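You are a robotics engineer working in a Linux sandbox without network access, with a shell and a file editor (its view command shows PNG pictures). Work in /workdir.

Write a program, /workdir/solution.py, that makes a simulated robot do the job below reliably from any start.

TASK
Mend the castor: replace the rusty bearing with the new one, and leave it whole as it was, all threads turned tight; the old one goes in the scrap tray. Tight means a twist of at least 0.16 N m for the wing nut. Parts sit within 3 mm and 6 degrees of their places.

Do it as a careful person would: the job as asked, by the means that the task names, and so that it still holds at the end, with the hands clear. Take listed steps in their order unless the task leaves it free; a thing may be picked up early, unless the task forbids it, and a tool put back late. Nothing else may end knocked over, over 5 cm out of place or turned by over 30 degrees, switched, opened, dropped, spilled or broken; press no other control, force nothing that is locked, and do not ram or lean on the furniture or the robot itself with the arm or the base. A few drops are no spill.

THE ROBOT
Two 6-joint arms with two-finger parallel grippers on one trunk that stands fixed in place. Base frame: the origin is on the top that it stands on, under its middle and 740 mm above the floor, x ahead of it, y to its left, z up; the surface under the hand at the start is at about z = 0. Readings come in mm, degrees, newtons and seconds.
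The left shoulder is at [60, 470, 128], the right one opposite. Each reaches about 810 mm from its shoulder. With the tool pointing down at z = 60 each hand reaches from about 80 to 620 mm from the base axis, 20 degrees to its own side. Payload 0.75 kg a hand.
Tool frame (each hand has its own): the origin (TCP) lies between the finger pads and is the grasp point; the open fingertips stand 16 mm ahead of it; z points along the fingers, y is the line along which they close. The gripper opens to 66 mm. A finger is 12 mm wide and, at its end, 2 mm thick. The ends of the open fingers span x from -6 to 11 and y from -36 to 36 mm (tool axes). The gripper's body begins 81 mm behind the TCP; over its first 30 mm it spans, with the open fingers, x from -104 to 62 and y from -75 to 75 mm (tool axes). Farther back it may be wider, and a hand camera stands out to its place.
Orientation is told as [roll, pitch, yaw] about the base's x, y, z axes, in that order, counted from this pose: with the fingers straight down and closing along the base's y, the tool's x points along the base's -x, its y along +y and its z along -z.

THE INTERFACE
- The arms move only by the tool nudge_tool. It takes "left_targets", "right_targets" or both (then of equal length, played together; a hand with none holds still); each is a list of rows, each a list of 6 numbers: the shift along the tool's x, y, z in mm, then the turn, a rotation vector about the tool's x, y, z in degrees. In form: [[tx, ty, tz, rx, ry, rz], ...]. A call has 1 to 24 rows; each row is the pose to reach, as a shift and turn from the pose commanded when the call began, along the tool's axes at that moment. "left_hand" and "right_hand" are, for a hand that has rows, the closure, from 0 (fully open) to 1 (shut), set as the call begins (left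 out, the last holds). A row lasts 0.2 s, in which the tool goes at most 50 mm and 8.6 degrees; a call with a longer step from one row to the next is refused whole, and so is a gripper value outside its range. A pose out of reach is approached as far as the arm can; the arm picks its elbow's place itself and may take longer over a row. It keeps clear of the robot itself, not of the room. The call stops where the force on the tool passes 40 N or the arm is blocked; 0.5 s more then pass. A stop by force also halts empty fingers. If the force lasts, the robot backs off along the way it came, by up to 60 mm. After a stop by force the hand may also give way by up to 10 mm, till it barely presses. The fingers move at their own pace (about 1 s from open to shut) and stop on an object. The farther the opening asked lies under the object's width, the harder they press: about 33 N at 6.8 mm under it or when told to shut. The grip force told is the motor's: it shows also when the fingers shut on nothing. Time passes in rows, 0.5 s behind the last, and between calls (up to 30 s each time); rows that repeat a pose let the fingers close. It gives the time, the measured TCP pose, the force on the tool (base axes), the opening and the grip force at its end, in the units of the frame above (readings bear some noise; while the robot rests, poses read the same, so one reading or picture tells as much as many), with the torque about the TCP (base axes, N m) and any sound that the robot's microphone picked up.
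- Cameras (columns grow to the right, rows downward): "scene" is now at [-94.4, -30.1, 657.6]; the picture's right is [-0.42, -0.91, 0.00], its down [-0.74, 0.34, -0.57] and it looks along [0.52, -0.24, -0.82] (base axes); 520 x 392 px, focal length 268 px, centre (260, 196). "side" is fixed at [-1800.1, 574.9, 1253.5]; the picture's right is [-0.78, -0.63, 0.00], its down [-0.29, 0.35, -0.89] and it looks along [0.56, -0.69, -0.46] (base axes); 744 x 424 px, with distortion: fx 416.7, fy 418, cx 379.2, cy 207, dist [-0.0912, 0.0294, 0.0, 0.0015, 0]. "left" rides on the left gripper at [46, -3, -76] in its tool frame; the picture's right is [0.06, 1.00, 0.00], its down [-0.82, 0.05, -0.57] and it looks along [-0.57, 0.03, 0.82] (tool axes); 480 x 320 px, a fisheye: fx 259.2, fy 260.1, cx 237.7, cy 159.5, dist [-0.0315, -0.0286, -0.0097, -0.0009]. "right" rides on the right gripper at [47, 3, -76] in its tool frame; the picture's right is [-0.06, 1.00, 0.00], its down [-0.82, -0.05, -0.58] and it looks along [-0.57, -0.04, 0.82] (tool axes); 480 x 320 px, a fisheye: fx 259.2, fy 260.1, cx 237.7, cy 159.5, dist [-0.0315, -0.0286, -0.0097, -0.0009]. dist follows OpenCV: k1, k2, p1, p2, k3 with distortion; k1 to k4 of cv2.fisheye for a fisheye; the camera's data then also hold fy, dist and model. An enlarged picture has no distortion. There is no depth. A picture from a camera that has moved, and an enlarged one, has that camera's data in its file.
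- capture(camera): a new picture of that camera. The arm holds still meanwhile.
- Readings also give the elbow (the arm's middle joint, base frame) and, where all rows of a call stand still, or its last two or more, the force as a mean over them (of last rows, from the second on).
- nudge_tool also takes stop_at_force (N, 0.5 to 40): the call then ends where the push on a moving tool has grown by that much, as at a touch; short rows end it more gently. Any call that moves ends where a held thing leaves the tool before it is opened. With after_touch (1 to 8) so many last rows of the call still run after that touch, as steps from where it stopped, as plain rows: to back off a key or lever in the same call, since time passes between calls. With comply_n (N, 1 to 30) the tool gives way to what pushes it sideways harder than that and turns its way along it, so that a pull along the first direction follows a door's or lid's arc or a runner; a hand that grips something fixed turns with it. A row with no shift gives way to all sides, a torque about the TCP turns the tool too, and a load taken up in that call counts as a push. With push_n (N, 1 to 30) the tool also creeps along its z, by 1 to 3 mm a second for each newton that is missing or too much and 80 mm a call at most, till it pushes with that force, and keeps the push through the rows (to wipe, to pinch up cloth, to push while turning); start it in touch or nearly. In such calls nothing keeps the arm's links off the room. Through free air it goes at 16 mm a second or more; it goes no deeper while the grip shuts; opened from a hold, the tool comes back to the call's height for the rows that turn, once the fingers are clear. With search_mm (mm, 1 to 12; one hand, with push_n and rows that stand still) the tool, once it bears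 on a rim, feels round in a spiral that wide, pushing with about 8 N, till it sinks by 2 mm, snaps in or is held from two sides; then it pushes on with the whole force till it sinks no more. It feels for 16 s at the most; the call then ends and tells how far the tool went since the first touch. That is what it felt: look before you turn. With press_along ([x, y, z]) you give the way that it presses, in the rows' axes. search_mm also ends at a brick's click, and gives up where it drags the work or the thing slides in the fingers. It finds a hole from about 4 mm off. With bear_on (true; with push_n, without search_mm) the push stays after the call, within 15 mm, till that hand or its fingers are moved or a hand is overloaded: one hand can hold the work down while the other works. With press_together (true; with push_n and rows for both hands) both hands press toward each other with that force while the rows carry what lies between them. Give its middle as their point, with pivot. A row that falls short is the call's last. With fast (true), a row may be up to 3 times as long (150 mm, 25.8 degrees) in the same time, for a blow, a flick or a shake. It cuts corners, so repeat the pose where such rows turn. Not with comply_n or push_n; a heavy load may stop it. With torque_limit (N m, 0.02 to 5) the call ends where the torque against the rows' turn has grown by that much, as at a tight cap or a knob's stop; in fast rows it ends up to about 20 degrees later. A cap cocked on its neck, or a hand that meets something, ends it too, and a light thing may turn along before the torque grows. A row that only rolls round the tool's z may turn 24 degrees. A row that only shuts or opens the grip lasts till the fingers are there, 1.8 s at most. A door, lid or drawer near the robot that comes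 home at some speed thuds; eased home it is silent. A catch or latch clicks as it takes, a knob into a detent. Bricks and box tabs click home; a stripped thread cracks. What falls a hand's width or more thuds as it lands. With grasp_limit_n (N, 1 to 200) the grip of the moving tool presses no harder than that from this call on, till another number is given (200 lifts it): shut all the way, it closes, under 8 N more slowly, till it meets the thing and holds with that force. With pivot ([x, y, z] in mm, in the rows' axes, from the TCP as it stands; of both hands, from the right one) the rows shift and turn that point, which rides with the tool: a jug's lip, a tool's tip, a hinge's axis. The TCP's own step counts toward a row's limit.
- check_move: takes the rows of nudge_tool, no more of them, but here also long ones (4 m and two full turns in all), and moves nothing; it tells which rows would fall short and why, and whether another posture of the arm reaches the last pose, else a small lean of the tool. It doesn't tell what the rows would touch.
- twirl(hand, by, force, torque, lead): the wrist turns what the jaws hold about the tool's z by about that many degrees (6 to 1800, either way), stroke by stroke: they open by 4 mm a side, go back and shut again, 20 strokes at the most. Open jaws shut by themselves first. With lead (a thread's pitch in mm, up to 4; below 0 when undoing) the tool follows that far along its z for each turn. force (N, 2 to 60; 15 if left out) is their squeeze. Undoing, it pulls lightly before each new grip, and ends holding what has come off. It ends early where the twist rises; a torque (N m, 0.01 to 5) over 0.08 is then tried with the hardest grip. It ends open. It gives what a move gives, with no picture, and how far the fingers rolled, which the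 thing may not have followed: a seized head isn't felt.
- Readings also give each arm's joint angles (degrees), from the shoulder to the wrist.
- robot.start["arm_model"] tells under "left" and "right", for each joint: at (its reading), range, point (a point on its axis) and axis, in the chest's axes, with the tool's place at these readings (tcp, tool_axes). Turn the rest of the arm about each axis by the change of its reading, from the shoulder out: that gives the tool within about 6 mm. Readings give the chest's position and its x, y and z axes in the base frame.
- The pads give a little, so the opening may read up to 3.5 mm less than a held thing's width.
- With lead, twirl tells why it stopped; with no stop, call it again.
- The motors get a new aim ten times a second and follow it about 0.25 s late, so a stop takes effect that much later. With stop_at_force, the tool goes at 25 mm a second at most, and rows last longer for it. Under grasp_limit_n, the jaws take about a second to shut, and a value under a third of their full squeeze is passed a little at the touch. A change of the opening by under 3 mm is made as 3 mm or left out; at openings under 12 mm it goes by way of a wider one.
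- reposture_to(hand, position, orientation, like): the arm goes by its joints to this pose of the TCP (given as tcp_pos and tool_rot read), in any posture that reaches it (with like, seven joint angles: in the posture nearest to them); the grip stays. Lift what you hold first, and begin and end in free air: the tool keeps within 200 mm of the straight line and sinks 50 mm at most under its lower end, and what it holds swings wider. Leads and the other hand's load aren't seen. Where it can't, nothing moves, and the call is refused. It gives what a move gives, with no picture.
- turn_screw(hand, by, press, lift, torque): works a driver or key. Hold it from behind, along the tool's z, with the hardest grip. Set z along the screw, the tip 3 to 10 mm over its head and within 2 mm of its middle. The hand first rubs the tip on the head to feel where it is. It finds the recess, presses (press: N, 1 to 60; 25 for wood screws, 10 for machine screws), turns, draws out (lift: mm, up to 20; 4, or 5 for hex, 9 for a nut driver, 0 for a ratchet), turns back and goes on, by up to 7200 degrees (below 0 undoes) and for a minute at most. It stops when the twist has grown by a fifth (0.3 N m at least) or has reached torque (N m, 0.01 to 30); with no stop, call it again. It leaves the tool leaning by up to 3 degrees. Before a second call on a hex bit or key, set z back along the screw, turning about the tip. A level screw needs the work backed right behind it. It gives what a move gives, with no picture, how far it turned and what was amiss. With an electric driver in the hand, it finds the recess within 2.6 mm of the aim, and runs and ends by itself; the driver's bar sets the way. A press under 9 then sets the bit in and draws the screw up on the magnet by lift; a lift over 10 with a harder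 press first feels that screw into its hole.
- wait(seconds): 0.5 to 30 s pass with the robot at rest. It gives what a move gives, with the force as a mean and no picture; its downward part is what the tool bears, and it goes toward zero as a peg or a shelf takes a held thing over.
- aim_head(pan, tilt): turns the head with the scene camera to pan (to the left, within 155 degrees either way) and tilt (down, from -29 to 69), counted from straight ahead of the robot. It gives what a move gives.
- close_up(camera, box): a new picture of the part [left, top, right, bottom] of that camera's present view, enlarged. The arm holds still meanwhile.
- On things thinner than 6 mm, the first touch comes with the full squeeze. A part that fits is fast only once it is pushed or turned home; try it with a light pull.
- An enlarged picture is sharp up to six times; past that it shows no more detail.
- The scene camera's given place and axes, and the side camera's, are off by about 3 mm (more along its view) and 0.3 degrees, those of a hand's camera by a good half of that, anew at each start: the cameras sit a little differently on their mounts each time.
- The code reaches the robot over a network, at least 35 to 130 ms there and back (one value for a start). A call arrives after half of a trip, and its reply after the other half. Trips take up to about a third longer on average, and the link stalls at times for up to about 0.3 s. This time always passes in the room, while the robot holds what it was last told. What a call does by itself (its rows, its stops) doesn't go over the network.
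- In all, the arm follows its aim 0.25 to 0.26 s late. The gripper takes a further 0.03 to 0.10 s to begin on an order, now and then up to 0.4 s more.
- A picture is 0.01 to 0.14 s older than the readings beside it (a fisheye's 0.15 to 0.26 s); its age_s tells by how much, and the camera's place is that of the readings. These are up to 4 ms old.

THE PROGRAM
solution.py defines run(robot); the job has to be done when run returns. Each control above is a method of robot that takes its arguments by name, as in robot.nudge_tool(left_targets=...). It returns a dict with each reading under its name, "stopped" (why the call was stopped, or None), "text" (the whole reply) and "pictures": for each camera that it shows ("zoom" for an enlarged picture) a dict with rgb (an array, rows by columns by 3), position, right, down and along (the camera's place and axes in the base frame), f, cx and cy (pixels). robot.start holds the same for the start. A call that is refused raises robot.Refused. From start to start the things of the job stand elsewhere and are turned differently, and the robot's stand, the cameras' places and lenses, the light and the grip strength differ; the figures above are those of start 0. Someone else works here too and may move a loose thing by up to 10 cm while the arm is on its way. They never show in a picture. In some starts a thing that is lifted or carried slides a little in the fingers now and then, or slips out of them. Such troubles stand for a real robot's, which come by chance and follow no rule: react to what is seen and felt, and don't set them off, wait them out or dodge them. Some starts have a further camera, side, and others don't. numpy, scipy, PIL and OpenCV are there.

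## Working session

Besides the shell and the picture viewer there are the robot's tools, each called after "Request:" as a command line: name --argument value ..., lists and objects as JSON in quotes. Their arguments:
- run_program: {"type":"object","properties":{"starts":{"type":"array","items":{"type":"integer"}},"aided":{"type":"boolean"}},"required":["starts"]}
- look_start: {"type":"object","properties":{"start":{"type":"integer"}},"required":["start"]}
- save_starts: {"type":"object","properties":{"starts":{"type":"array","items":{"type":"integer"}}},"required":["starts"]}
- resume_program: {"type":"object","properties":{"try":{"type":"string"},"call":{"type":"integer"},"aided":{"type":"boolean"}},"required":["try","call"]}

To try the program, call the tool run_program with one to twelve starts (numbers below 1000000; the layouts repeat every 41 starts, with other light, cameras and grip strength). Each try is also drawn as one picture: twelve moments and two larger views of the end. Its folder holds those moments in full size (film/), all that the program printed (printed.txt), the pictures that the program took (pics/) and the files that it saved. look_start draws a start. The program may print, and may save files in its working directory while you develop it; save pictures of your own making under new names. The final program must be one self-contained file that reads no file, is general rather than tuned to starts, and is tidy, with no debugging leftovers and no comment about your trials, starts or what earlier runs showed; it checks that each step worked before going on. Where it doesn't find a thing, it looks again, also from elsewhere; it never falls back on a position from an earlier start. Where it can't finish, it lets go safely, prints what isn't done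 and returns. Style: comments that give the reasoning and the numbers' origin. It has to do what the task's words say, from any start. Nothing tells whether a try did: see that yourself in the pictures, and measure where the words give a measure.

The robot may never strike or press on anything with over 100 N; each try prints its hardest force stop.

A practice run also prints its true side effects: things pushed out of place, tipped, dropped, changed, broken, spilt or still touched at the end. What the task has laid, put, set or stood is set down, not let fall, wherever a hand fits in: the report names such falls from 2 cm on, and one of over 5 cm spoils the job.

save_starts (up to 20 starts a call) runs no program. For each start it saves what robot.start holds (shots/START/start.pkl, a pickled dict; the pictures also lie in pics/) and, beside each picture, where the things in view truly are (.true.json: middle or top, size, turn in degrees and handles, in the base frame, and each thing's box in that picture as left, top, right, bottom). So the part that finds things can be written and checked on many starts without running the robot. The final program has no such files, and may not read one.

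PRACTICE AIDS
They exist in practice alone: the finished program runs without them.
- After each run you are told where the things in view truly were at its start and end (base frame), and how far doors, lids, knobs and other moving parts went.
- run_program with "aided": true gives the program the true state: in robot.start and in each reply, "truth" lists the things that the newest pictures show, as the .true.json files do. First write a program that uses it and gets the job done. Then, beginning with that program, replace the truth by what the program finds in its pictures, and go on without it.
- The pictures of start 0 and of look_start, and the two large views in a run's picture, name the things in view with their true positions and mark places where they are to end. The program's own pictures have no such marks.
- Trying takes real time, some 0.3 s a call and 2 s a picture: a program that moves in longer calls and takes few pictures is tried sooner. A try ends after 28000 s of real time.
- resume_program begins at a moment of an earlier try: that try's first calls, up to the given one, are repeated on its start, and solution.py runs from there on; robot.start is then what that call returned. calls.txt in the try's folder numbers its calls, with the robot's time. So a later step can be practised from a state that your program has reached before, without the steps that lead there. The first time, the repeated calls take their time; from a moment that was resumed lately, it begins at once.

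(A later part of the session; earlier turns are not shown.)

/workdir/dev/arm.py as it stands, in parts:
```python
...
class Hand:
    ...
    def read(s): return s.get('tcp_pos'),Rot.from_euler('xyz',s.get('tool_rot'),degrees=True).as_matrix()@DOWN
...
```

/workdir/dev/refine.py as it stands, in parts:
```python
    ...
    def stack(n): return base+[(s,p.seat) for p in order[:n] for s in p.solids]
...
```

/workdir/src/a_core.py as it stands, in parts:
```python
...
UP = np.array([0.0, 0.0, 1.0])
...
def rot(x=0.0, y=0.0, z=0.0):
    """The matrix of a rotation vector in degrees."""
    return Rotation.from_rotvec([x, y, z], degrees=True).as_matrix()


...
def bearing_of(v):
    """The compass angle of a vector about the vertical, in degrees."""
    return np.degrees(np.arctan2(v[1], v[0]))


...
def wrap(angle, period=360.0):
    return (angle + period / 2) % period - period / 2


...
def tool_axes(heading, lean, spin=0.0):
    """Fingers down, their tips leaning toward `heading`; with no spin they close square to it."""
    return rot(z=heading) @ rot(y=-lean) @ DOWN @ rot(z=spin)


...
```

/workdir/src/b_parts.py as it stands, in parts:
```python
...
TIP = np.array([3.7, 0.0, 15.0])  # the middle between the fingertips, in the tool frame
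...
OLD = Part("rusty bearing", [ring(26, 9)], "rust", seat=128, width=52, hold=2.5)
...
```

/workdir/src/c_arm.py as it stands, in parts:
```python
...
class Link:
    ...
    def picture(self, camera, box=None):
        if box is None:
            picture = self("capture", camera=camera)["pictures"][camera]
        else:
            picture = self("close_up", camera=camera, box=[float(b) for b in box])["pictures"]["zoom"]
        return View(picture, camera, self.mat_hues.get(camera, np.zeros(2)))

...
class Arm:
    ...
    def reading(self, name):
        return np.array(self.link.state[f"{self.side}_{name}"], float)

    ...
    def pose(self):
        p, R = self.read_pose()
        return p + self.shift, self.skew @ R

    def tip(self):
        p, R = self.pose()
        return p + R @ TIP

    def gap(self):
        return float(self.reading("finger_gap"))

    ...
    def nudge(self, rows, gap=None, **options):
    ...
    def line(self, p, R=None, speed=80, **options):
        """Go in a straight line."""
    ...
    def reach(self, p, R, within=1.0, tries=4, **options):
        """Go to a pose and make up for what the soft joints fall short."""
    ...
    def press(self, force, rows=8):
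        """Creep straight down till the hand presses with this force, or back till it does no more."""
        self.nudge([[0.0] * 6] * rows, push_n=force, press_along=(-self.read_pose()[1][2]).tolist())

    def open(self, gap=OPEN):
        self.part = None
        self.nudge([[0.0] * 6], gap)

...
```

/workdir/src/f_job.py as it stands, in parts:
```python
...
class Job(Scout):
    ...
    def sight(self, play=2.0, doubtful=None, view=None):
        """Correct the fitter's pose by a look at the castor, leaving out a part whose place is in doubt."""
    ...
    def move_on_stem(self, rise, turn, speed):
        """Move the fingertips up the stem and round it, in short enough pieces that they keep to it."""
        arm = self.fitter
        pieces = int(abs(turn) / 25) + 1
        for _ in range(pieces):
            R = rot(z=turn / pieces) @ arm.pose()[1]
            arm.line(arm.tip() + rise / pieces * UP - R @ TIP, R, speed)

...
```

```bash
cd /workdir; sed -n 290,540p src/f_job.py; for f in mk.sh hooks.py full.py ed.py n.sh show.py x2.py; do echo "--- $f"; cat dev/$f; done
```

```text
            for axis in (0, 1, 0, 1, None):
                view = self.sight(doubtful=below)
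                hanging = arm.load()[0] - room.castor - below.height * UP
                if self.fit_on_stem(view, below, [room.stack[below], hanging]).p[2] < hanging[2] - 4:
                    break
                if axis is None:
                    raise Mishap(f"the {below.name} clings to the {arm.part.name}")
                arm.nudge([[0, 0, 0, *angle * LEVEL[axis]] for angle in (3.5, 7, 7, 3.5, 0, -3.5, -7, -7, -3.5, 0, 0)],
                          pivot=TIP.tolist())

    def poise(self, place, heading):
        """Bring the held part's foot to a place over the stem, as closely as the camera can tell."""
        arm = self.fitter
        for _ in range(4):
            arm.reach(*arm.pose_for_load(place, heading), 0.6, 4, rest=1)
            seen = self.sight(1.5).load_seen
            miss = arm.load()[0] - place
            if seen and norm(miss * FLAT) < 0.9 and abs(miss[2]) < 3:
                return
        if not seen or norm(miss * FLAT) > 2:
            raise Mishap(f"the {arm.part.name} can't be lined up")

    def thread_on(self, top, aim, heading):
        """Lead the held part's bore over something whose top is at this height and offset."""
        arm, place = self.fitter, self.room.castor + aim * FLAT
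        for _ in range(3):
            self.poise(place + (top + 6) * UP, heading)
            # If it misses, this is how far the soft arm is bent: some 10 N.
            arm.line(*arm.pose_for_load(place + (top - 10) * UP, heading), speed=20)
            if arm.load()[0][2] > top - 5:
                self.sight()
            at, axes = arm.load()
            if at[2] < top - 2.5 and tilt_of(axes[:, 2]) < 12:
                return
            arm.press(2, rows=4)
            arm.line(arm.pose()[0] + 12 * UP, speed=40)
        raise Mishap(f"the {arm.part.name} doesn't go on")

    def put_on(self):
        arm, room = self.fitter, self.room
        part, heading = arm.part, arm.heading(room.castor)
        self.go_over_stem(*arm.pose_for_load(room.castor + (self.GATE - 6 * part.winged) * UP, heading))
        self.sight(3.0)
        self.thread_on(STEM_TOP, np.zeros(3), heading)
        if part is NUT:
            arm.press(3, rows=5)
            room.wings, self.tight = bearing_of(arm.load()[1][:, 0]), False
            return self.let_go(THREAD_END)
        if part is BUMPER:
            self.thread_on(SLEEVE.seat + SLEEVE.height, room.stack[SLEEVE], heading)
        return self.push_home()

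    def push_home(self):
        """Lower the held part to its seat; one that sticks is pushed, but no harder than it needs."""
        arm = self.fitter
        part, force = arm.part, 4
        if part is not NEW:
            arm.line(arm.pose()[0] + (part.seat + 3 - arm.load()[0][2]) * UP, speed=45)
        for _ in range(20):
            before = arm.load()[0][2]
            arm.press(force, rows=8 if before < part.seat + 8 else 20)
            now = arm.load()[0][2]
            if before - now < 1 and now < part.seat + 3.5 or now < part.seat + 2 and force == 4:
                break
            if before - now < min(12, (before - part.seat) / 2):
                if force == 30:
                    break
                force = min(force + (8 if force == 4 else 4), 30)
        if force > 4:
            arm.press(3)
        self.let_go(max(arm.load()[0][2], part.seat) if force > 4 else part.seat)

    def let_go(self, height):
        arm, part = self.fitter, self.fitter.part
        self.room.stack[part] = height * UP
        arm.open()
        if not part.winged:
            arm.line(arm.pose()[0] + min(30, self.GATE - arm.tip()[2]) * UP, rest=2)
        self.gauge(part)

    # ----- The wing nut -----

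    def nut_pose(self, spin, rise=0.0):
        room = self.room
        R = tool_axes(self.fitter.heading(room.castor), self.nut_lean(), spin)
        return room.castor + (room.stack[NUT][2] + NUT.hold + rise) * UP - R @ NUT.pinch, R

    def spin(self):
        """How far the wrist is rolled, clockwise from above."""
        arm = self.fitter
        return wrap(arm.heading(self.room.castor) - bearing_of(-arm.pose()[1][:, 0]))

    def approach_nut(self):
        """Come down with the open fingers on both sides of the nut, which they clear at any roll."""
        arm = self.fitter
        if norm(arm.pose()[0] - self.nut_pose(0)[0]) > 12:
            self.go_over_stem(*self.gate_pose())
            self.gauge(NUT, play=3.0)
            arm.reach(*self.nut_pose(0), 2, 3, rest=1)
            self.gauge(NUT)

    def grip_nut(self, sense):
        """Grip the hub between the wings, with the wrist wound back for a stroke in that sense."""
        arm, room = self.fitter, self.room
        spin = -sense * 15 + wrap(arm.heading(room.castor) - room.wings + sense * 15, 180)
        arm.roll(spin - self.spin())
        arm.reach(*self.nut_pose(spin), 1.5, 3, rest=1)
        arm.take(NUT, room.castor + room.stack[NUT], rot(z=room.wings))
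        return spin

    def stroke(self, sense, **options):
        """Turn the nut by up to half a turn, let go, and see where that has brought it."""
        arm, room = self.fitter, self.room
        spin = self.grip_nut(sense)
        stopped = self.turn_nut(sense * 88 - spin, **options)
        turned = self.spin() - spin
        arm.open()
        room.wings -= turned
        room.stack[NUT] = room.stack[NUT] - turned / 360 * PITCH * UP
        arm.roll(-sense * 88 - self.spin())
        self.gauge(NUT, spins=(0, sense * 35))  # the fingers may slip till they bear on the wings
        return stopped

    def turn_nut(self, angle, pace=22.5, **options):
        arm, calls = self.fitter, int(abs(angle) / pace / 24) + 1
        return any(arm.roll(angle / calls, -angle / calls / 360 * PITCH, pace, **options) for _ in range(calls))

    def unscrew(self):
        arm, room = self.fitter, self.room
        self.approach_nut()
        self.tight = False
        for _ in range(22):
            if room.stack[NUT][2] > THREAD_END:
                break
            self.stroke(-1)
        else:
            raise Mishap("the wing nut doesn't come up")
        # A last quarter turn or so brings the wings into line with the hand.
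        arm.roll(-self.grip_nut(-1))
        before = arm.tip()[2]
        arm.line(arm.pose()[0] + 10 * UP, speed=25)
        if arm.tip()[2] - before < 5:
            arm.line(arm.pose()[0] - 6 * UP, speed=25)
            arm.open()
            room.stack[NUT] = room.stack[NUT] - UP
            raise Mishap("the wing nut is still on its thread")
        del room.stack[NUT]
        arm.line(*arm.pose_for_load(arm.load()[0] * FLAT + (STEM_TOP + 3) * UP, arm.heading(room.castor)), speed=30)
        p, R = self.gate_pose()
        arm.line(p - 12 * UP, R)

    def tighten(self):
        room = self.room
        self.approach_nut()
        for _ in range(26):
            # The wrist follows a quarter of a second late: go slowly where the nut may seat.
            near = room.stack[NUT][2] < NUT.seat + 1.6
            if self.stroke(1, pace=3.5 if near else 22.5, torque_limit=self.TIGHT):
                if not self.seated(NUT):
                    self.stroke(-1)
                    raise Mishap("the wing nut binds before it is down")
                self.tight = True
                return
        raise Mishap("the wing nut doesn't get tight")

    # ----- The order of things -----

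    def holder(self, part):
        return next((arm for arm in self.arms if arm.part is part), None)

    def is_done(self, part, goal):
        room = self.room
        if goal == self.CASTOR:
            return self.seated(part) and (self.tight or part is not NUT)
        return part in room.lying and (goal == self.ASIDE or room.in_tray(room.lying[part][0]))

    def advance(self, part, goal):
        """Take a part one step nearer to its goal, from wherever it is."""
        room, arm = self.room, self.holder(part)
        if part in room.stack and part is NUT:
            self.tighten() if goal == self.CASTOR else self.unscrew()
        elif part in room.stack:
            self.grip_on_stem(part, pulling=goal != self.CASTOR)
            self.push_home() if goal == self.CASTOR else self.draw_off()
        elif part in room.lying:
            end = room.tray[0] if goal == self.SCRAP else room.castor
            self.pick_up(part, sorted(self.arms, key=lambda a: norm(a.chain.shoulder - end)))
        elif not arm:
            self.find_again(part)
        elif goal == self.CASTOR and arm is self.fitter:
            self.put_on()
        elif goal == self.SCRAP and self.way_down(arm, room.tray[0] + room.floor(room.tray[0]) * UP) is not None:
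            self.set_down(arm, room.tray[0] + room.floor(room.tray[0]) * UP)
        else:
            other = next(a for a in self.arms if a is not arm)
            self.set_down(arm, self.free_spot(arm, other if goal == self.SCRAP else self.fitter))

    def find_again(self, part):
        self.take_stock()
        if part in self.loose_parts():
            self.go_over_stem(*self.gate_pose())
            self.room.stack[part] = part.seat * UP
            self.gauge(part, play=3.0)

    def withdraw(self):
        """After a mishap: open empty hands, and lift them straight out of wherever they are."""
        for arm in self.arms:
            if not arm.part and arm.gap() < OPEN - 3:
                arm.open()
            if self.room.castor is not None and norm((arm.tip() - self.room.castor) * FLAT) < 20:
                if arm.part:
                    self.draw_off()
                else:
                    arm.roll(-self.spin())
                    arm.line(*self.gate_pose())
            elif arm.tip()[2] < self.HOVER - 10:
                arm.line(arm.pose()[0] + (self.HOVER - arm.tip()[2]) * UP)

    def persist(self, done, step, what):
        mishaps = 0
        while not done():
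            try:
                if mishaps and troubled:
                    self.withdraw()
                troubled = False
                step()
            except Mishap as mishap:
                print(f"{what}: {mishap}")
                mishaps, troubled = mishaps + 1, True
                if mishaps > 5:
                    raise Impasse(f"{what}: {mishap}") from None

    def begin(self):
        self.take_stock()
        if self.loose_parts() or not self.room.tray:
            raise Mishap("the new bearing or the scrap tray can't be seen")
        self.meet_castor()

    def mend(self):
        self.persist(lambda: self.room.tray and self.fitter.errors and not self.loose_parts(), self.begin, "Looking round")
        while self.steps:
            part, goal = self.steps[0]
            self.persist(lambda: self.is_done(part, goal), lambda: self.advance(part, goal), f"Putting the {part.name} {goal}")
            del self.steps[0]
        self.withdraw()
        for arm in self.arms:
            self.go_home(arm)


--- mk.sh
#!/bin/sh
# mk.sh [RUN CALL] [extra.py]
cd /workdir; cat src/*.py dev/hooks.py dev/full.py > solution.py
if [ -n "$2" ]; then echo "RESUME=('$1',$2)" >> solution.py; [ -n "$3" ] && cat dev/$3 >> solution.py; else echo "RESUME=None" >> solution.py; [ -n "$1" ] && cat dev/$1 >> solution.py; fi
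python -c "import runpy; runpy.run_path('solution.py')['run']" && python -m pyflakes solution.py 2>/dev/null | head -5
--- hooks.py

import pickle,time,traceback,sys,glob,os
np.set_printoptions(precision=1,suppress=True,linewidth=170)
LOG=[]; TRUTH={}; NCALL=[0]; NOTES=[]
def note(*a): NOTES.append('[%d] '%NCALL[0]+' '.join(('%.2f'%x if isinstance(x,float) else str(x)) for x in a))
def callers(k=2,n=3):
    f=sys._getframe(k); o=[]
    while f and len(o)<n:
        if f.f_code.co_name[0] not in '<_' and f.f_code.co_name not in('look','picture','close_up','nudge','drive','play','find_pose','fit_on_stem'): o.append(f.f_code.co_name)
        f=f.f_back
    return '<'.join(o)
_call=Link.__call__
def _c(s,control,**k):
    o=_call(s,control,**k); NCALL[0]+=1
    for t in o.get('truth',[]): TRUTH[t['name']]=t
    if o.get('stopped'): print('   [%d] stopped:'%NCALL[0],o['stopped'][:140]); note('STOP',o['stopped'])
    for l in o.get('text','').split('\n'):
        if 'sound' in l.lower() or 'hear' in l.lower(): note('SOUND',l[:150])
    return o
Link.__call__=_c
_nudge=Arm.nudge
def _n(s,rows,gap=None,**k):
    try: return _nudge(s,rows,gap,**k)
    finally: note('   ',s.side[0],callers(2,2),len(rows),'tip',s.tip(),'F',s.reading('contact_force').round(0),'Tz',float(s.reading('ft_torque')[2]),'gap',s.gap(),'j7 %.0f'%s.reading('joint angles')[6],k.get('push_n',''))
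Arm.nudge=_n
_pic=Link.picture
def _p(s,camera,box=None):
    v=_pic(s,camera,box)
    v.rec=dict(n=NCALL[0],camera=camera,rgb=cv2.imencode('.jpg',v.rgb,[1,96])[1],f=v.f,c=v.c,dist=v.dist,p0=v.p.copy(),R0=v.R.copy(),fits=[],tag=callers(2,2),hue=v.mat_hue,truth={k:dict(t) for k,t in TRUTH.items()},st={a:b for a,b in s.state.items() if a not in('arm_model','text','pictures','truth')})
    v.rec['i']=len(LOG); LOG.append(v.rec); return v
Link.picture=_p
_fit=Fit.__init__
def _f(s,view,shape,p,R,play,turn,pivot=(0,0,0)):
    _fit(s,view,shape,p,R,play,turn,pivot)
    part=[q for q in [OLD,NEW]+KEPT if q.shape is shape]; name=part[0].name if part else type(shape.solids[0][0] if hasattr(shape,'solids') else shape).__name__
    t=TRUTH.get(name)
    note('  fit',view.rec['i'] if hasattr(view,'rec') else '',callers(2,2),name,'q',float(s.quality),'moved',s.moved,'p',s.p,'tilt %.1f'%tilt_of(s.R[:,2]),*(('yaw %.0f'%bearing_of(s.R[:,0]),) if name in('wing nut','Box') else ()),*(('TRUE',t['centre'],t['foot_top_z'][0],t['yaw'],t['tilt']) if t else ()))
    if hasattr(view,'rec'):
        view.rec.update(p=view.p.copy(),R=view.R.copy())
        view.rec['fits'].append(dict(name=name,p=s.p,R=s.R,p0=np.array(p,float),R0=R,vp=view.p.copy(),vR=view.R.copy(),quality=s.quality,moved=s.moved,pixels=getattr(s,'pixels',None),borne_out=getattr(s,'borne_out',None)))
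Fit.__init__=_f
_cor=Arm.correct
def _k(s,view,fit,place): _cor(s,view,fit,place); note('  shift',s.side[0],s.shift,rotvec(s.skew))
Arm.correct=_k
_like=Scout.looks_like
def _l(view,part,fit):
    o=_like(view,part,fit); top=part.solids[0].outline[:,1].max(); P=fit.p+(circle(0.85*part.solids[0].outline[:,0].max(),36)+0.9*top*UP)@fit.R.T; P=P[view.shows(P)]
    if len(P): c=np.median(view.colour(P),0); note('  colour',view.camera,part.name,o,*map(float,c),'share',float(hue_is(view.colour(P),part.hue).mean()))
    return o
Scout.looks_like=staticmethod(_l)
def tag(t): LOG[-1]['tag']=t
def save():
    pickle.dump(LOG,open('log.pkl','wb')); open('notes.txt','w').write('\n'.join(NOTES)+'\n')
--- full.py
import io
class Pk(pickle.Pickler):
    def persistent_id(s,o): return ('part',o.name) if isinstance(o,Part) else ('robot',) if o is ROBOT[0] else None
class Upk(pickle.Unpickler):
    def persistent_load(s,i): return ROBOT[0] if i[0]=='robot' else [p for p in [OLD,NEW]+KEPT if p.name==i[1]][0]
ROBOT=[None]; CK={}
def state_of(J):
    A=lambda a:{k:v for k,v in vars(a).items() if k not in('link','chain')}
    d=dict(arms=[A(a) for a in J.arms],room={k:v for k,v in vars(J.room).items() if not k.startswith('to_')},maps=MAPS[-2:],hues=J.link.mat_hues,state={k:v for k,v in J.link.state.items() if k not in('pictures',)},
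           job={k:v for k,v in vars(J).items() if k not in('link','room','arms','fitter')},fitter=J.fitter and J.fitter.side,truth=TRUTH)
    b=io.BytesIO(); Pk(b).dump(d); return b.getvalue()
MAPS=[]
_dist=Chart.distances
def _d(s,mask): MAPS.append((s.low,s.cell,np.packbits(mask),mask.shape)); return _dist(s,mask)
Chart.distances=_d
def restore(robot,run,n):
    d=Upk(io.BytesIO(pickle.load(open(glob.glob('/workdir/runs/%s*/ck.pkl'%run)[0],'rb'))[n])).load()
    import types
    st={**d['state'],**robot.start}; st['arm_model']=d['state']['arm_model']; J=Job(types.SimpleNamespace(start={**st,**{k:d['state'][k] for k in('chest position','chest axes')}})); J.link.robot=robot; J.link.mat_hues=d['hues']
    for a,x in zip(J.arms,d['arms']): vars(a).update(x)
    vars(J.room).update(d['room']); vars(J).update(d['job']); J.fitter=d['fitter'] and [a for a in J.arms if a.side==d['fitter']][0]; TRUTH.update(d['truth'])
    J.room.to_clutter,J.room.to_bulk=[Chart.distances(types.SimpleNamespace(low=l,cell=c),np.unpackbits(m)[:sh[0]*sh[1]].reshape(sh)>0) for l,c,m,sh in d['maps']]
    NCALL[0]=n; return J
_adv=Job.advance
def _a(J,part,goal):
    CK[NCALL[0]]=state_of(J); where='held' if J.holder(part) else 'stem' if part in J.room.stack else 'lying' if part in J.room.lying else 'lost'
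    note('== STEP',part.name,where,'->',goal,'t %.0f'%J.link.state['clock'],'cpu %.0f'%time.process_time()); return _adv(J,part,goal)
Job.advance=_a
_mi=Mishap.__init__
def _m(s,*a): _mi(s,*a); note('!! MISHAP',*a,callers(2,4))
Mishap.__init__=_m
def run(robot):
    ROBOT[0]=robot; t0=time.time(); J=None
    for t in robot.start.get('truth',[]): TRUTH[t['name']]=t
    try:
        J=restore(robot,*RESUME) if RESUME else Job(robot)
        main(J)
    except Exception: traceback.print_exc(file=sys.stdout,limit=-4)
    if J: print('left',[(p.name,g) for p,g in J.steps[:1]],'calls',NCALL[0],'pics',len(LOG),'real %.0f'%(time.time()-t0),'cpu %.0f'%time.process_time())
    save(); pickle.dump(CK,open('ck.pkl','wb'))
def main(J): J.mend()
--- ed.py
import glob
def rep(old,new,count=1):
    hits=[f for f in sorted(glob.glob('/workdir/src/*.py')) if old in open(f).read()]
    assert len(hits)==1,(hits,old[:80])
    s=open(hits[0]).read(); assert count==0 or s.count(old)==count,(s.count(old),old[:80])
    open(hits[0],'w').write(s.replace(old,new))
def redef(name,new,indent='    '):
    """replace a whole method/function by name"""
    import re
    pat=re.compile(r'^(?:%s@\w+\n)?%sdef %s\(.*?(?=^%s(?:def |@|# -----|class )|^\S|\Z)'%(indent,indent,name,indent),re.S|re.M)
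    hits=[(f,m) for f in sorted(glob.glob('/workdir/src/*.py')) for m in pat.finditer(open(f).read())]
    assert len(hits)==1,(name,[h[0] for h in hits])
    f,m=hits[0]; s=open(f).read(); tail=m.group(0)[len(m.group(0).rstrip('\n')):]
    open(f,'w').write(s[:m.start()]+(new.strip('\n')+tail if new else '')+s[m.end():])
--- n.sh
#!/bin/sh
# n.sh RUN from to [grep -v pattern]   (call numbers)
awk -v a=$2 -v b=$3 '{n=substr($1,2)+0; if(n>=a&&n<=b)print}' /workdir/runs/$1*/notes.txt | grep -v -E "${4:-NOTHING}" | sed -E 's/ +/ /g; s/\[ /[/g; s/\.00? / /g; s/\.0,/,/g' | cut -c1-175
--- show.py
from dv import *
import re,types
def load(run):
    L=pickle.load(open(glob.glob(f'/workdir/runs/{run}*/log.pkl')[0],'rb'))
    for r in L: r['rgb']=cv2.imdecode(r['rgb'],1)
    return L
if __name__=='__main__':
    L=load(sys.argv[1]); pat=sys.argv[2]; n=int(sys.argv[3]) if len(sys.argv)>3 else 3; k=float(sys.argv[4]) if len(sys.argv)>4 else 1; fits=len(sys.argv)<6
    ims=[]
    for i,r in enumerate(L):
        if re.search(pat,f"{i}#{r['tag']}#{r['camera']}#{r['n']}"):
            F=[types.SimpleNamespace(**f) for f in r['fits'] if f['borne_out'] is not None] if fits else []
            ims.append(draw(types.SimpleNamespace(rgb=r['rgb']),F[-2:],k,f"{i} {r['tag']} c{r['n']} "+' '.join('%.2f'%f.quality for f in F),.75))
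    sheet(ims,n)
--- x2.py

def tru(J):
    a=J.fitter; J.link.picture(a.side,a.NEAR); return TRUTH['rusty bearing']
def trial(J,heading,lean,depth,across):
    a=J.fitter; c=J.room.castor; t=tru(J); heading+=wrap(t['yaw'],30); z0=t['centre'][2]; R=tool_axes(heading,lean)
    mid=c+(z0-.5)*UP; p=mid-R@(TIP+[across,0,-depth])
    J.move_on_stem(0,wrap(heading-bearing_of(-a.pose()[1][:,0])),60); a.reach(p+26*UP,R,1.5,3,rest=1)
    if z0<134: J.sight()
    a.reach(p+26*UP,R,1.2,2); a.reach(p,R,1,4)
    a.nudge([[0.0]*6],0,grasp_limit_n=200); t0=a.tip(); g=a.gap(); out=[]; rel=R.T@(mid-t0)
    for st in (14,6,4,4,4,4,4,4,4,4):
        a.line(a.pose()[0]+st*UP,speed=20); d=a.tip()-t0; out.append('%.0f:%.1f'%(a.reading('contact_force')[2],d[2]))
        if d[2]>7: break
    t=tru(J)
    print((round(heading),lean,depth,across),'rel',rel,'gap',g,a.gap(),*out,'dxy',d[:2],'ROSE',t['centre'][2]-z0,t['yaw'],t['tilt'])
    a.press(3,8)
    a.open(); a.line(a.pose()[0]+22*UP)
    if t['centre'][2]>133:
        R=tool_axes(heading,10); a.reach(c+(t['centre'][2]+14)*UP-R@TIP,R,1.5,3); a.open(30); a.press(8,8); a.press(30,10); a.press(3,8); a.line(a.pose()[0]+15*UP); a.open()
def main(J):
    a=J.fitter; a.shift=np.array([-1.2,2.8,.5]); a.skew=rot(-1.9,2.3,0)
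    for v in VAR:
        try: trial(J,*v)
        except Mishap as m: print(v,m); a.open(); a.line(a.pose()[0]+15*UP)
VAR=[(0,15,11.5,2),(0,15,11.5,5),(-15,15,11.5,3),(0,35,13,0),(0,50,15,0),(-15,50,15,0),(0,60,22,0)]
```

```bash
cd /workdir; cat runs/039*/printed.txt | cut -c1-260; cat > dev/x2.py <<'E'

def tru(J):
    a=J.fitter; J.link.picture(a.side,a.NEAR); return TRUTH['rusty bearing']
def trial(J,heading,lean,depth,across):
    a=J.fitter; c=J.room.castor; t=tru(J); heading+=wrap(t['yaw'],30); z0=t['centre'][2]; R=tool_axes(heading,lean)
    mid=c+(z0-.5)*UP; p=mid-R@(TIP+[across,0,-depth])
    J.move_on_stem(0,wrap(heading-bearing_of(-a.pose()[1][:,0])),60); a.reach(p+26*UP,R,1.5,3,rest=1)
    if z0<134: J.sight()
    a.reach(p+26*UP,R,1.2,2); a.reach(p,R,1,4)
    a.nudge([[0.0]*6],0,grasp_limit_n=200); t0=a.tip(); g=a.gap(); out=[]; rel=R.T@(mid-t0)
    for st in (14,6,4,4,4,4,4,4,4,4):
        a.line(a.pose()[0]+st*UP,speed=20); d=a.tip()-t0; out.append('%.0f:%.1f'%(a.reading('contact_force')[2],d[2]))
        if d[2]>7: break
    t=tru(J)
    print((round(heading),lean,depth,across),'z0',z0,'rel',rel,'gap',g,a.gap(),*out,'dxy',d[:2],'ROSE %.1f'%(t['centre'][2]-z0),t['yaw'],t['tilt'])
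    a.press(3,8)
    if t['centre'][2]>133.5:
        a.press(20,10); a.press(26,10); print('  pushed',tru(J)['centre'][2],a.tip()-t0,a.reading('contact_force')); a.press(3,12)
    a.open(); a.line(a.pose()[0]+22*UP)
def main(J):
    a=J.fitter; a.shift=np.array([-1.2,2.8,.5]); a.skew=rot(-1.9,2.3,0)
    for v in VAR:
        try: trial(J,*v)
        except Mishap as m: print(v,m); a.open(); a.line(a.pose()[0]+15*UP)
VAR=[(0,35,13,0),(-15,35,13,0),(0,35,13,-2.5),(0,28,13,0),(-30,35,13,0),(-45,35,12,0),(-60,35,11,0)]
E
cd dev; ./mk.sh 032 273 x2.py
```

```text
(0, 15, 11.5, 2) rel [  1.8   0.3 -11.1] gap 50.8 51.0 -21:2.4 -20:5.7 -21:7.8 dxy [-3.5  1. ] ROSE 0.0 -90.0 1
(-1, 15, 11.5, 5) rel [  5.3   0.1 -11.6] gap 50.2 47.8 -20:1.9 -17:6.8 -15:12.2 dxy [ 2.8 -0.3] ROSE 0.0 -91.0 1
(-16, 15, 11.5, 3) rel [  2.7   0.2 -11.8] gap 49.4 49.4 -19:1.9 -22:4.7 -24:5.5 -25:7.7 dxy [-3.9  0.9] ROSE 2.0 -90.0 1
(0, 35, 13, 0) rel [ -2.4   0.9 -13.7] gap 49.4 49.4 -18:0.5 -22:0.6 -29:2.0 -27:6.2 -25:8.9 dxy [-1.1  1.8] ROSE 9.0 -90.0 3
   [378] stopped: stopped in row 2 (left hand): the force on the tool passed its limit at 40 N (the readings are from after the stop); the commanded pose is n
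(0, 50, 15, 0) stopped in row 2 (left hand): the force on the tool passed its limit at 40 N (the readings are from after the stop); the commanded pose is now the measured one
   [392] stopped: stopped in row 2 (left hand): the force on the tool passed its limit at 40 N (the readings are from after the stop); the commanded pose is n
(-15, 50, 15, 0) stopped in row 2 (left hand): the force on the tool passed its limit at 40 N (the readings are from after the stop); the commanded pose is now the measured one
   [412] stopped: stopped in row 2 (left hand): the force on the tool passed its limit at 40 N (the readings are from after the stop); the commanded pose is n
(0, 60, 22, 0) stopped in row 2 (left hand): the force on the tool passed its limit at 40 N (the readings are from after the stop); the commanded pose is now the measured one
left [('rusty bearing', 'in the scrap tray')] calls 414 pics 15 real 140 cpu 2
```

Request:
resume_program --try "032_start13" --call 285 --aided true

```text
start 13: the program ran to its end; ended at 665 s after 172 calls; force stops 0; side effects: none; picture: runs/040_start13/film.png
truly, at the start (base frame, mm): new bearing middle [116.0, 50.0, 5.0], turned 70.0 degrees; top race middle [350.0, 70.0, 141.0], turned -90.0 degrees; dust cover middle [350.0, 70.0, 151.0], turned -90.0 degrees; steel sleeve middle [350.0, 70.0, 172.0], turned -90.0 degrees; red bumper middle [350.0, 70.0, 168.0], turned -90.0 degrees; thick washer middle [350.0, 70.0, 190.0], turned -90.0 degrees; wing nut middle [350.0, 70.0, 206.0], turned -90.0 degrees; rusty bearing middle [350.0, 70.0, 133.0], turned -90.0 degrees; castor scrap top [330.0, -230.0, 4.0], turned -90.0 degrees; letter o tile middle [320.0, 515.0, 29.0], turned -90.0 degrees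; rupee tile middle [235.0, 515.0, 29.0], turned -90.0 degrees; figure nine tile middle [320.0, 585.0, 29.0], turned -90.0 degrees; letter y tile middle [235.0, 585.0, 29.0], turned -90.0 degrees; figure one tile middle [405.0, 585.0, 29.0], turned -90.0 degrees; tile stand middle [320.0, 585.0, 8.0], turned -90.0 degrees; letter i tile middle [320.0, 655.0, 29.0], turned -90.0 degrees
truly, at the end (base frame, mm): new bearing middle [116.0, 50.0, 5.0], turned 70.0 degrees; top race middle [234.0, 58.0, 4.0], turned -104.0 degrees; dust cover middle [463.0, 342.0, 6.0], turned -52.0 degrees; steel sleeve middle [368.0, 312.0, 15.0], turned -46.0 degrees; red bumper middle [444.0, 237.0, 11.0], turned -66.0 degrees; thick washer middle [235.0, 147.0, 3.0], turned -96.0 degrees; wing nut middle [351.0, 205.0, 12.0], turned -36.0 degrees; rusty bearing middle [350.0, 70.0, 148.0], turned -142.0 degrees; castor scrap top [330.0, -230.0, 4.0], turned -90.0 degrees; scrap tray middle [330.0, -230.0, 14.0], turned -90.0 degrees; leaflet middle [580.0, -242.0, 133.0], turned -90.0 degrees; green pump head middle [277.0, -660.0, 14.0], turned -90.0 degrees; valve ball middle [410.0, -650.0, 44.0], turned -90.0 degrees
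(0, 35, 13, 0) z0 133.0 rel [ -1.3   0.2 -14.2] gap 49.4 49.4 -20:0.1 -22:1.5 -28:2.2 -29:3.8 -30:6.1 -30:8.9 dxy [-0.8  0.9] ROSE 9.0 -90.0 2
  pushed 141.0 [ 7.7 -0.2 -4.5] [-6.5  4.5 29.3]
(-22, 35, 13, 0) z0 141.0 rel [ -0.3   0.2 -13.8] gap 49.4 49.4 -18:1.9 -20:3.1 -22:3.8 -24:5.1 -26:6.2 -26:7.5 dxy [-5.1  2.5] ROSE 1.0 -95.0 1
  pushed 140.0 [ 3.4 -2.8 -6.7] [-9.6  7.3 29.8]
(-9, 35, 13, -2.5) z0 140.0 rel [ -2.5   0.4 -13.6] gap 49.4 49.7 -22:0.1 -29:0.2 -32:0.7 -32:1.4 -35:3.2 -35:5.3 -32:8.5 dxy [-0.8  1. ] ROSE 9.0 -98.0 8
  pushed 148.0 [ 6.8 -1.5 -4.4] [-5.   4.5 27.4]
(-10, 28, 13, 0) z0 148.0 rel [ -2.3  -1.3 -13.7] gap 49.7 49.7 -20:0.5 -28:2.1 -30:3.3 -24:6.3 -32:6.9 -33:7.4 dxy [-6.4  0.7] ROSE 2.0 -113.0 11
  pushed 149.0 [  3.8  -1.2 -10.8] [-6.1  7.3 30.4]
(-23, 35, 13, 0) z0 149.0 rel [ -0.1  -0.1 -12.6] gap 50.2 50.2 -23:0.8 -25:1.3 -21:3.6 -24:4.6 -28:5.9 -31:6.2 -23:9.0 dxy [-6.1  2.2] ROSE 2.0 -125.0 11
  pushed 150.0 [  8.7  -6.2 -13.9] [-6.1  7.8 30.1]
(-56, 35, 12, 0) z0 150.0 rel [ -1.9   1.1 -12.4] gap 50.0 49.4 -14:1.7 -16:3.9 -21:5.0 -23:5.7 -24:7.0 -24:8.4 dxy [-2.9  4.9] ROSE 1.0 -130.0 2
  pushed 149.0 [  8.9 -14.4 -27.4] [-0.8  5.  28.9]
(-75, 35, 11, 0) z0 149.0 rel [ -1.4   1.8 -12. ] gap 51.3 50.0 -12:2.4 -16:4.0 -18:5.8 -18:7.3 dxy [-0.4  2.5] ROSE 1.0 -144.0 3
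  pushed 148.0 [  3.6 -13.6 -23.8] [-4.9  3.8 27.7]
left [('rusty bearing', 'in the scrap tray')] calls 445 pics 22 real 265 cpu 1
```

```bash
cd /workdir; dev/n.sh 039 352 380 'fit|shift|colour' | cut -c1-130; echo; dev/n.sh 040 273 300 'colour' | cut -c1-140
```

```text
[352] l trim<reach 3 tip [351.4 71.3 156.8] F [3. -3. 4.] Tz -0.14 gap 65.90 j7 59 
[353] l open<trial 1 tip [351.4 71.4 156.6] F [0. 0. 3.] Tz -0.12 gap 29.70 j7 59 
[354] l press<trial 8 tip [352.2 70.4 145.3] F [2. -5. 13.] Tz -0.07 gap 30 j7 59 8
[355] l press<trial 10 tip [352.9 69. 137.2] F [-3. -0. 36.] Tz 0 gap 31.10 j7 61 30
[356] l press<trial 8 tip [352.9 69.3 136.8] F [-5. 5. 9.] Tz 0.07 gap 30 j7 60 3
[357] l line<trial 3 tip [351.3 69.8 147.1] F [-6. 8. -4.] Tz 0.07 gap 29.70 j7 59 
[358] l open<trial 1 tip [351.5 69.9 147.3] F [-5. 6. -4.] Tz 0.11 gap 65.90 j7 59 
[360] l line<move_on_stem 1 tip [351.6 69.9 147.5] F [-3. 3. -3.] Tz 0.07 gap 65.90 j7 59 
[361] l line<reach 11 tip [361.6 70.8 144.1] F [1. -3. 4.] Tz 0.06 gap 65.90 j7 96 
[362] l trim<reach 4 tip [361.5 73. 147.9] F [-2. 9. -1.] Tz -0.13 gap 65.90 j7 96 
[363] l trim<reach 4 tip [361.9 71.3 150. ] F [-1. 5. -1.] Tz 0.09 gap 65.90 j7 96 
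[364] l line<reach 4 tip [361.3 70. 123. ] F [-1. -2. 4.] Tz 0.06 gap 65.90 j7 100 
[365] l trim<reach 3 tip [362.3 70.7 122.8] F [0. 3. 2.] Tz -0.11 gap 65.90 j7 100 
[366] l trim<reach 3 tip [361.6 72.3 121.2] F [-2. 4. 0.] Tz -0.14 gap 65.90 j7 100 
[367] l trim<reach 3 tip [362.3 73.2 122.2] F [-2. 8. -1.] Tz 0.08 gap 65.90 j7 100 
[368] l trial<main 1 tip [360.2 69. 123.7] F [-2. 6. 1.] Tz -0.12 gap 48.30 j7 100 
[369] l line<trial 6 tip [359.5 69.6 123.7] F [4. 1. -14.] Tz -0.19 gap 48.30 j7 98 
[370] l line<trial 3 tip [359.4 69.8 123.7] F [7. -3. -19.] Tz -0.09 gap 48.30 j7 97 
[371] l line<trial 2 tip [359.3 69.9 123.7] F [9. -5. -20.] Tz -0.15 gap 48.30 j7 97 
[372] l line<trial 2 tip [359.2 69.9 123.6] F [9. -7. -23.] Tz -0.11 gap 48.30 j7 97 
[373] l line<trial 2 tip [359.2 69.9 123.9] F [10. -6. -25.] Tz -0.14 gap 48.30 j7 96 
[374] l line<trial 2 tip [358.8 70.2 124.6] F [12. -7. -28.] Tz -0.28 gap 48.30 j7 95 
[375] l line<trial 2 tip [358.8 70.3 124.8] F [14. -10. -31.] Tz -0.22 gap 48.60 j7 94 
[376] l line<trial 2 tip [359. 70.3 126.3] F [15. -12. -32.] Tz -0.15 gap 48.60 j7 93 
[377] l line<trial 2 tip [359. 70.5 128.7] F [15. -14. -33.] Tz -0.19 gap 48.30 j7 92 
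[378] STOP stopped in row 2 (left hand): the force on the tool passed its limit at 40 N (the readings are from after the stop); th
[378] !! MISHAP stopped in row 2 (left hand): the force on the tool passed its limit at 40 N (the readings are from after the stop
[378] l line<trial 2 tip [359.3 70.9 129.7] F [-1. 2. 0.] Tz -0.17 gap 48.30 j7 92 
[379] l open<main 1 tip [360. 69.4 130. ] F [1. -4. 2.] Tz 0.11 gap 65.90 j7 92 
[380] l line<main 3 tip [358.7 71. 140.7] F [-1. 0. -7.] Tz -0.01 gap 65.90 j7 90 

[275] l line<move_on_stem 1 tip [350.8 72.1 143.6] F [3. -5. 4.] Tz -0.14 gap 65.90 j7 62 
[276] l line<reach 7 tip [354.8 72. 146.6] F [6. -12. 1.] Tz 0 gap 65.90 j7 80 
[277] l trim<reach 4 tip [356.4 69.4 148.9] F [5. -9. -1.] Tz 0.07 gap 65.90 j7 80 
[278] l trim<reach 4 tip [356.2 71.2 148. ] F [3. -10. -0.] Tz 0.18 gap 65.90 j7 80 
[279] fit 1 sight<trial Turned q 0.57 moved [0.8 -2.4 1.1 -0.5 0.1 0. ] p [350.6 67.4 1.1] tilt 0.6
[279] fit 1 sight<trial Turned q 0.77 moved [-0.6 -2.4 2.9 -0.5 -0. -0. ] p [349.5 67.6 2.9] tilt 0.5
[279] fit 1 sight<trial Turned q 0.76 moved [-0. 0. 0. -0. 0. -0.] p [349.5 67.5 3. ] tilt 0.5
[279] shift l [-0.6 5.2 -2.4] [-1.4 2.3 0. ]
[280] l trim<reach 3 tip [357. 73.4 146.6] F [-1. 2. -5.] Tz -0.11 gap 65.90 j7 80 
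[281] l trim<reach 3 tip [357.7 71.3 148.2] F [-2. 1. -5.] Tz 0.19 gap 65.90 j7 80 
[282] l line<reach 4 tip [358.7 69.1 124.8] F [0. -2. 3.] Tz 0.04 gap 65.90 j7 82 
[283] l trim<reach 3 tip [357.2 71.8 120.3] F [2. -4. 3.] Tz -0.04 gap 65.90 j7 82 
[284] l trim<reach 3 tip [356.7 72.7 119.9] F [-2. 6. -0.] Tz -0.06 gap 65.90 j7 82 
[285] l trim<reach 3 tip [357. 73.1 120.1] F [-4. 7. -2.] Tz 0.06 gap 65.90 j7 82 
[286] l trial<main 1 tip [357.1 71.1 120.1] F [-1. 2. -0.] Tz 0.07 gap 49.40 j7 82 
[287] l line<trial 6 tip [356.5 71.8 120.2] F [6. -1. -20.] Tz -0.14 gap 49.40 j7 81 
[288] l line<trial 3 tip [356.4 71.8 121.6] F [6. -4. -22.] Tz -0.03 gap 49.40 j7 80 
[289] l line<trial 2 tip [356.4 71.9 122.4] F [8. -2. -28.] Tz -0.10 gap 49.40 j7 80 
[290] l line<trial 2 tip [356.2 71.8 124. ] F [8. -4. -29.] Tz -0.07 gap 49.40 j7 80 
[291] l line<trial 2 tip [356.4 72.1 126.3] F [8. -5. -30.] Tz -0.07 gap 49.40 j7 79 
[292] l line<trial 2 tip [356.3 71.9 129. ] F [11. -7. -30.] Tz -0.09 gap 49.40 j7 78 
[294] l press<trial 8 tip [357.3 71.9 128.7] F [3. -8. 3.] Tz 0.03 gap 48.90 j7 81 3
[295] l press<trial 10 tip [362.3 70.5 122. ] F [-6. 5. 23.] Tz 0.23 gap 47 j7 85 20
[296] l press<trial 10 tip [364.8 70.9 115.7] F [-6. 4. 29.] Tz 0.41 gap 46.20 j7 86 26
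[298] l press<trial 12 tip [364.7 71. 115.3] F [-2. 8. 6.] Tz -0.23 gap 45.90 j7 85 3
[299] l open<trial 1 tip [365. 71.2 115.6] F [0. 1. -1.] Tz -0.06 gap 65.90 j7 85 
[300] l line<trial 4 tip [359.5 73.7 117.5] F [-1. 3. -6.] Tz -0.01 gap 65.90 j7 82 
```

```bash
cd /workdir; cat > dev/x2.py <<'E'

def tru(J):
    a=J.fitter; J.link.picture(a.side,a.NEAR); return TRUTH['rusty bearing']
def trial(J,heading,lean,depth,across,far=9):
    a=J.fitter; c=J.room.castor; t=tru(J); z0=t['centre'][2]; R=tool_axes(heading,lean); y0=t['yaw']
    mid=c+(z0-.5)*UP; p=mid-R@(TIP+[across,0,-depth]); up=(depth+12)*UP
    J.move_on_stem(0,wrap(heading-bearing_of(-a.pose()[1][:,0])),60); a.reach(p+up,R,1.5,3,rest=1)
    J.room.stack[OLD]=(z0-4.5)*UP
    if z0<134 or z0>150: J.sight()
    a.reach(p+up,R,1.2,2); a.reach(p,R,1,4)
    a.nudge([[0.0]*6],0,grasp_limit_n=200); t0=a.tip(); g=a.gap(); out=[]; rel=R.T@(mid-t0)
    for st in (16,8,6,6,6,6,6,6,6,6):
        a.line(a.pose()[0]+st*UP,speed=20); d=a.tip()-t0; out.append('%.0f:%.1f'%(a.reading('contact_force')[2],d[2]))
        if d[2]>far: break
    t=tru(J)
    print((round(heading),lean,depth,across),'z0',z0,'rel',rel,'gap',g,a.gap(),*out,'Fxy',a.reading('contact_force')[:2].round(),'dxy',d[:2],'ROSE %.0f'%(t['centre'][2]-z0),'yaw',wrap(y0-heading,30),wrap(t['yaw']-heading,30),'tilt',t['tilt'])
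    a.press(3,8)
    a.open(); a.line(a.pose()[0]+(depth+12)*UP)
    if t['centre'][2]>172:
        R=tool_axes(heading,10); a.reach(c+(t['centre'][2]+14)*UP-R@TIP,R,1.5,3); a.open(30); a.press(8,8); a.press(30,12); a.press(3,8); a.line(a.pose()[0]+15*UP); a.open()
def main(J):
    a=J.fitter; a.shift=np.array([-1.2,2.8,.5]); a.skew=rot(-1.9,2.3,0)
    for v in VAR:
        try: trial(J,*v)
        except Mishap as m: print(v,m); a.open(); a.line(a.pose()[0]+15*UP)
VAR=[(0,35,13,0,22)]+[(-60,l,d,x) for l,d,x in[(5,14,0),(5,22,0),(5,30,0),(15,14,0),(15,22,0),(35,14,0),(35,22,0),(5,7,0),(15,18,-3),(15,18,3)]]
E
cd dev; ./mk.sh 032 273 x2.py
```

```text
(no output)
```

Request:
resume_program --try "032_start13" --call 285 --aided true

```text
start 13: the program ran to its end; ended at 714 s after 228 calls; force stops 0; side effects: none; picture: runs/041_start13/film.png
truly, at the start (base frame, mm): new bearing middle [116.0, 50.0, 5.0], turned 70.0 degrees; top race middle [350.0, 70.0, 141.0], turned -90.0 degrees; dust cover middle [350.0, 70.0, 151.0], turned -90.0 degrees; steel sleeve middle [350.0, 70.0, 172.0], turned -90.0 degrees; red bumper middle [350.0, 70.0, 168.0], turned -90.0 degrees; thick washer middle [350.0, 70.0, 190.0], turned -90.0 degrees; wing nut middle [350.0, 70.0, 206.0], turned -90.0 degrees; rusty bearing middle [350.0, 70.0, 133.0], turned -90.0 degrees; castor scrap top [330.0, -230.0, 4.0], turned -90.0 degrees; letter o tile middle [320.0, 515.0, 29.0], turned -90.0 degrees; rupee tile middle [235.0, 515.0, 29.0], turned -90.0 degrees; figure nine tile middle [320.0, 585.0, 29.0], turned -90.0 degrees; letter y tile middle [235.0, 585.0, 29.0], turned -90.0 degrees; figure one tile middle [405.0, 585.0, 29.0], turned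 -90.0 degrees; tile stand middle [320.0, 585.0, 8.0], turned -90.0 degrees; letter i tile middle [320.0, 655.0, 29.0], turned -90.0 degrees
truly, at the end (base frame, mm): new bearing middle [116.0, 50.0, 5.0], turned 70.0 degrees; top race middle [234.0, 58.0, 4.0], turned -104.0 degrees; dust cover middle [463.0, 342.0, 6.0], turned -52.0 degrees; steel sleeve middle [368.0, 312.0, 15.0], turned -46.0 degrees; red bumper middle [444.0, 237.0, 11.0], turned -66.0 degrees; thick washer middle [235.0, 147.0, 3.0], turned -96.0 degrees; wing nut middle [351.0, 205.0, 12.0], turned -36.0 degrees; rusty bearing middle [350.0, 69.0, 151.0], turned -74.0 degrees; castor scrap top [330.0, -230.0, 4.0], turned -90.0 degrees; scrap tray middle [330.0, -230.0, 14.0], turned -90.0 degrees; leaflet middle [580.0, -242.0, 133.0], turned -90.0 degrees; green pump head middle [277.0, -660.0, 14.0], turned -90.0 degrees; valve ball middle [410.0, -650.0, 44.0], turned -90.0 degrees
(0, 35, 13, 0) z0 133.0 rel [ -1.7   0.3 -14. ] gap 48.9 49.1 -22:0.5 -27:1.8 -28:3.1 -29:7.4 -30:12.5 -31:16.1 -32:19.7 -33:23.9 Fxy [12. -9.] dxy [-2.1  1.1] ROSE 24 yaw 0.0 -1.0 tilt 4
(-60, 5, 14, 0) z0 157.0 rel [ -0.1   0.2 -14.4] gap 49.1 49.1 -22:0.3 -28:6.0 -28:12.6 Fxy [-8. 10.] dxy [-0.1  0.4] ROSE 12 yaw -1.0 -1.0 tilt 6
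(-60, 5, 22, 0) z0 170.0 rel [  1.4   0.1 -21. ] gap 47.5 47.8 -27:1.2 -27:8.2 -28:12.7 Fxy [-9. 12.] dxy [-0.9  1.1] ROSE 11 yaw -1.0 1.0 tilt 7
(-60, 5, 30, 0) z0 153.0 rel [  1.1  -0.  -30.8] gap 47.0 46.4 -23:0.5 -29:0.8 -28:4.0 -26:11.8 Fxy [-6.  9.] dxy [-2.   3.6] ROSE 8 yaw 1.0 1.0 tilt 6
(-60, 15, 14, 0) z0 161.0 rel [  0.3  -0.  -16.4] gap 48.6 48.9 -23:1.2 -28:6.9 -30:11.9 Fxy [-3.  3.] dxy [-1.2  1.3] ROSE 11 yaw 2.0 3.0 tilt 9
(-60, 15, 22, 0) z0 172.0 rel [  0.4   0.  -22.7] gap 47.0 47.0 -21:0.3 -27:2.1 -28:4.6 -29:10.5 Fxy [-5.  4.] dxy [-1.9  2.1] ROSE 10 yaw 5.0 8.0 tilt 9
(-60, 35, 14, 0) the castor doesn't look as it should
(-60, 35, 22, 0) the castor doesn't look as it should
(-60, 5, 7, 0) z0 178.0 rel [-0.4 -0.4 -6.3] gap 50.8 49.4 -15:0.5 -14:0.6 -11:0.7 -11:0.8 -10:1.4 -9:1.6 -9:1.7 -16:2.4 -16:3.6 -16:4.8 Fxy [-20.  28.] dxy [ 3.7 -8. ] ROSE 1 yaw 6.0 13.0 tilt 3
(-60, 15, 18, -3) z0 164.0 rel [ -0.    0.2 -15.4] gap 47.8 47.8 -25:2.1 -27:9.3 Fxy [-4.  7.] dxy [-1.   1.2] ROSE 8 yaw 13.0 -15.0 tilt 7
(-60, 15, 18, 3) z0 173.0 rel [  2.1  -0.1 -18.6] gap 46.7 47.0 -18:0.2 -26:2.1 -26:9.2 Fxy [-6.  9.] dxy [-0.2  1.3] ROSE 8 yaw -15.0 -14.0 tilt 8
left [('rusty bearing', 'in the scrap tray')] calls 501 pics 31 real 311 cpu 5
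```

```bash
cd /workdir; python - <<'E'
s=open('dev/x2.py').read()
s=s.replace("if t['centre'][2]>172:","if t['centre'][2]>133:").replace("a.press(30,12)","a.press(28,14)")
s=s[:s.index('VAR=[')]+"VAR=[(0,15,16,0,14),(0,8,16,0,14),(0,25,16,0,14),(0,25,19,0,14),(0,15,19,0,14),(-15,15,16,0,14),(-30,15,16,0,14)]\n"
open('dev/x2.py','w').write(s)
E
cd dev; ./mk.sh 032 273 x2.py
```

```text
(no output)
```

Request:
resume_program --try "032_start13" --call 285 --aided true

```text
start 13: the program ran to its end; ended at 614 s after 145 calls; force stops 2, the hardest at 48 N; side effects: none; picture: runs/042_start13/film.png
truly, at the start (base frame, mm): new bearing middle [116.0, 50.0, 5.0], turned 70.0 degrees; top race middle [350.0, 70.0, 141.0], turned -90.0 degrees; dust cover middle [350.0, 70.0, 151.0], turned -90.0 degrees; steel sleeve middle [350.0, 70.0, 172.0], turned -90.0 degrees; red bumper middle [350.0, 70.0, 168.0], turned -90.0 degrees; thick washer middle [350.0, 70.0, 190.0], turned -90.0 degrees; wing nut middle [350.0, 70.0, 206.0], turned -90.0 degrees; rusty bearing middle [350.0, 70.0, 133.0], turned -90.0 degrees; castor scrap top [330.0, -230.0, 4.0], turned -90.0 degrees; letter o tile middle [320.0, 515.0, 29.0], turned -90.0 degrees; rupee tile middle [235.0, 515.0, 29.0], turned -90.0 degrees; figure nine tile middle [320.0, 585.0, 29.0], turned -90.0 degrees; letter y tile middle [235.0, 585.0, 29.0], turned -90.0 degrees; figure one tile middle [405.0, 585.0, 29.0], turned -90.0 degrees; tile stand middle [320.0, 585.0, 8.0], turned -90.0 degrees; letter i tile middle [320.0, 655.0, 29.0], turned -90.0 degrees
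truly, at the end (base frame, mm): new bearing middle [116.0, 50.0, 5.0], turned 70.0 degrees; top race middle [234.0, 58.0, 4.0], turned -104.0 degrees; dust cover middle [463.0, 342.0, 6.0], turned -52.0 degrees; steel sleeve middle [368.0, 312.0, 15.0], turned -46.0 degrees; red bumper middle [444.0, 237.0, 11.0], turned -66.0 degrees; thick washer middle [235.0, 147.0, 3.0], turned -96.0 degrees; wing nut middle [351.0, 205.0, 12.0], turned -36.0 degrees; rusty bearing middle [350.0, 70.0, 136.0], turned -109.0 degrees; castor scrap top [330.0, -230.0, 4.0], turned -90.0 degrees; scrap tray middle [330.0, -230.0, 14.0], turned -90.0 degrees; leaflet middle [580.0, -242.0, 133.0], turned -90.0 degrees; green pump head middle [277.0, -660.0, 14.0], turned -90.0 degrees; valve ball middle [410.0, -650.0, 44.0], turned -90.0 degrees
   [289] stopped: stopped in row 3 (left hand): the held thing left the tool; the commanded pose is now the measured one
(0, 15, 16, 0, 14) stopped in row 3 (left hand): the held thing left the tool; the commanded pose is now the measured one
   [308] stopped: stopped in row 3 (left hand): the held thing left the tool; the commanded pose is now the measured one
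(0, 8, 16, 0, 14) stopped in row 3 (left hand): the held thing left the tool; the commanded pose is now the measured one
(0, 25, 16, 0) z0 134.0 rel [ -2.    2.4 -16.7] gap 47.5 48.1 -25:0.1 -31:3.6 -30:7.3 -27:12.3 -29:17.2 Fxy [ 6. -4.] dxy [-2.9  1.2] ROSE 13 yaw -15.0 -15.0 tilt 3
   [354] stopped: stopped in row 3 (left hand): the force on the tool passed its limit at 40 N (the readings are from after the stop); the commanded pose is n
(0, 25, 19, 0, 14) stopped in row 3 (left hand): the force on the tool passed its limit at 40 N (the readings are from after the stop); the commanded pose is now the measured one
(0, 15, 19, 0) z0 139.0 rel [  1.1  -0.4 -17.9] gap 47.5 47.8 -22:0.1 -30:0.3 -27:4.4 -30:6.2 -31:11.9 -28:18.4 Fxy [3. 1.] dxy [-1.3  0.7] ROSE 17 yaw -14.0 -14.0 tilt 8
   [397] stopped: stopped in row 3 (left hand): the held thing left the tool; the commanded pose is now the measured one
(-15, 15, 16, 0, 14) stopped in row 3 (left hand): the held thing left the tool; the commanded pose is now the measured one
   [416] stopped: stopped in row 3 (left hand): the force on the tool passed its limit at 48 N (the readings are from after the stop); the commanded pose is n
(-30, 15, 16, 0, 14) stopped in row 3 (left hand): the force on the tool passed its limit at 48 N (the readings are from after the stop); the commanded pose is now the measured one
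left [('rusty bearing', 'in the scrap tray')] calls 418 pics 13 real 203 cpu 2
```

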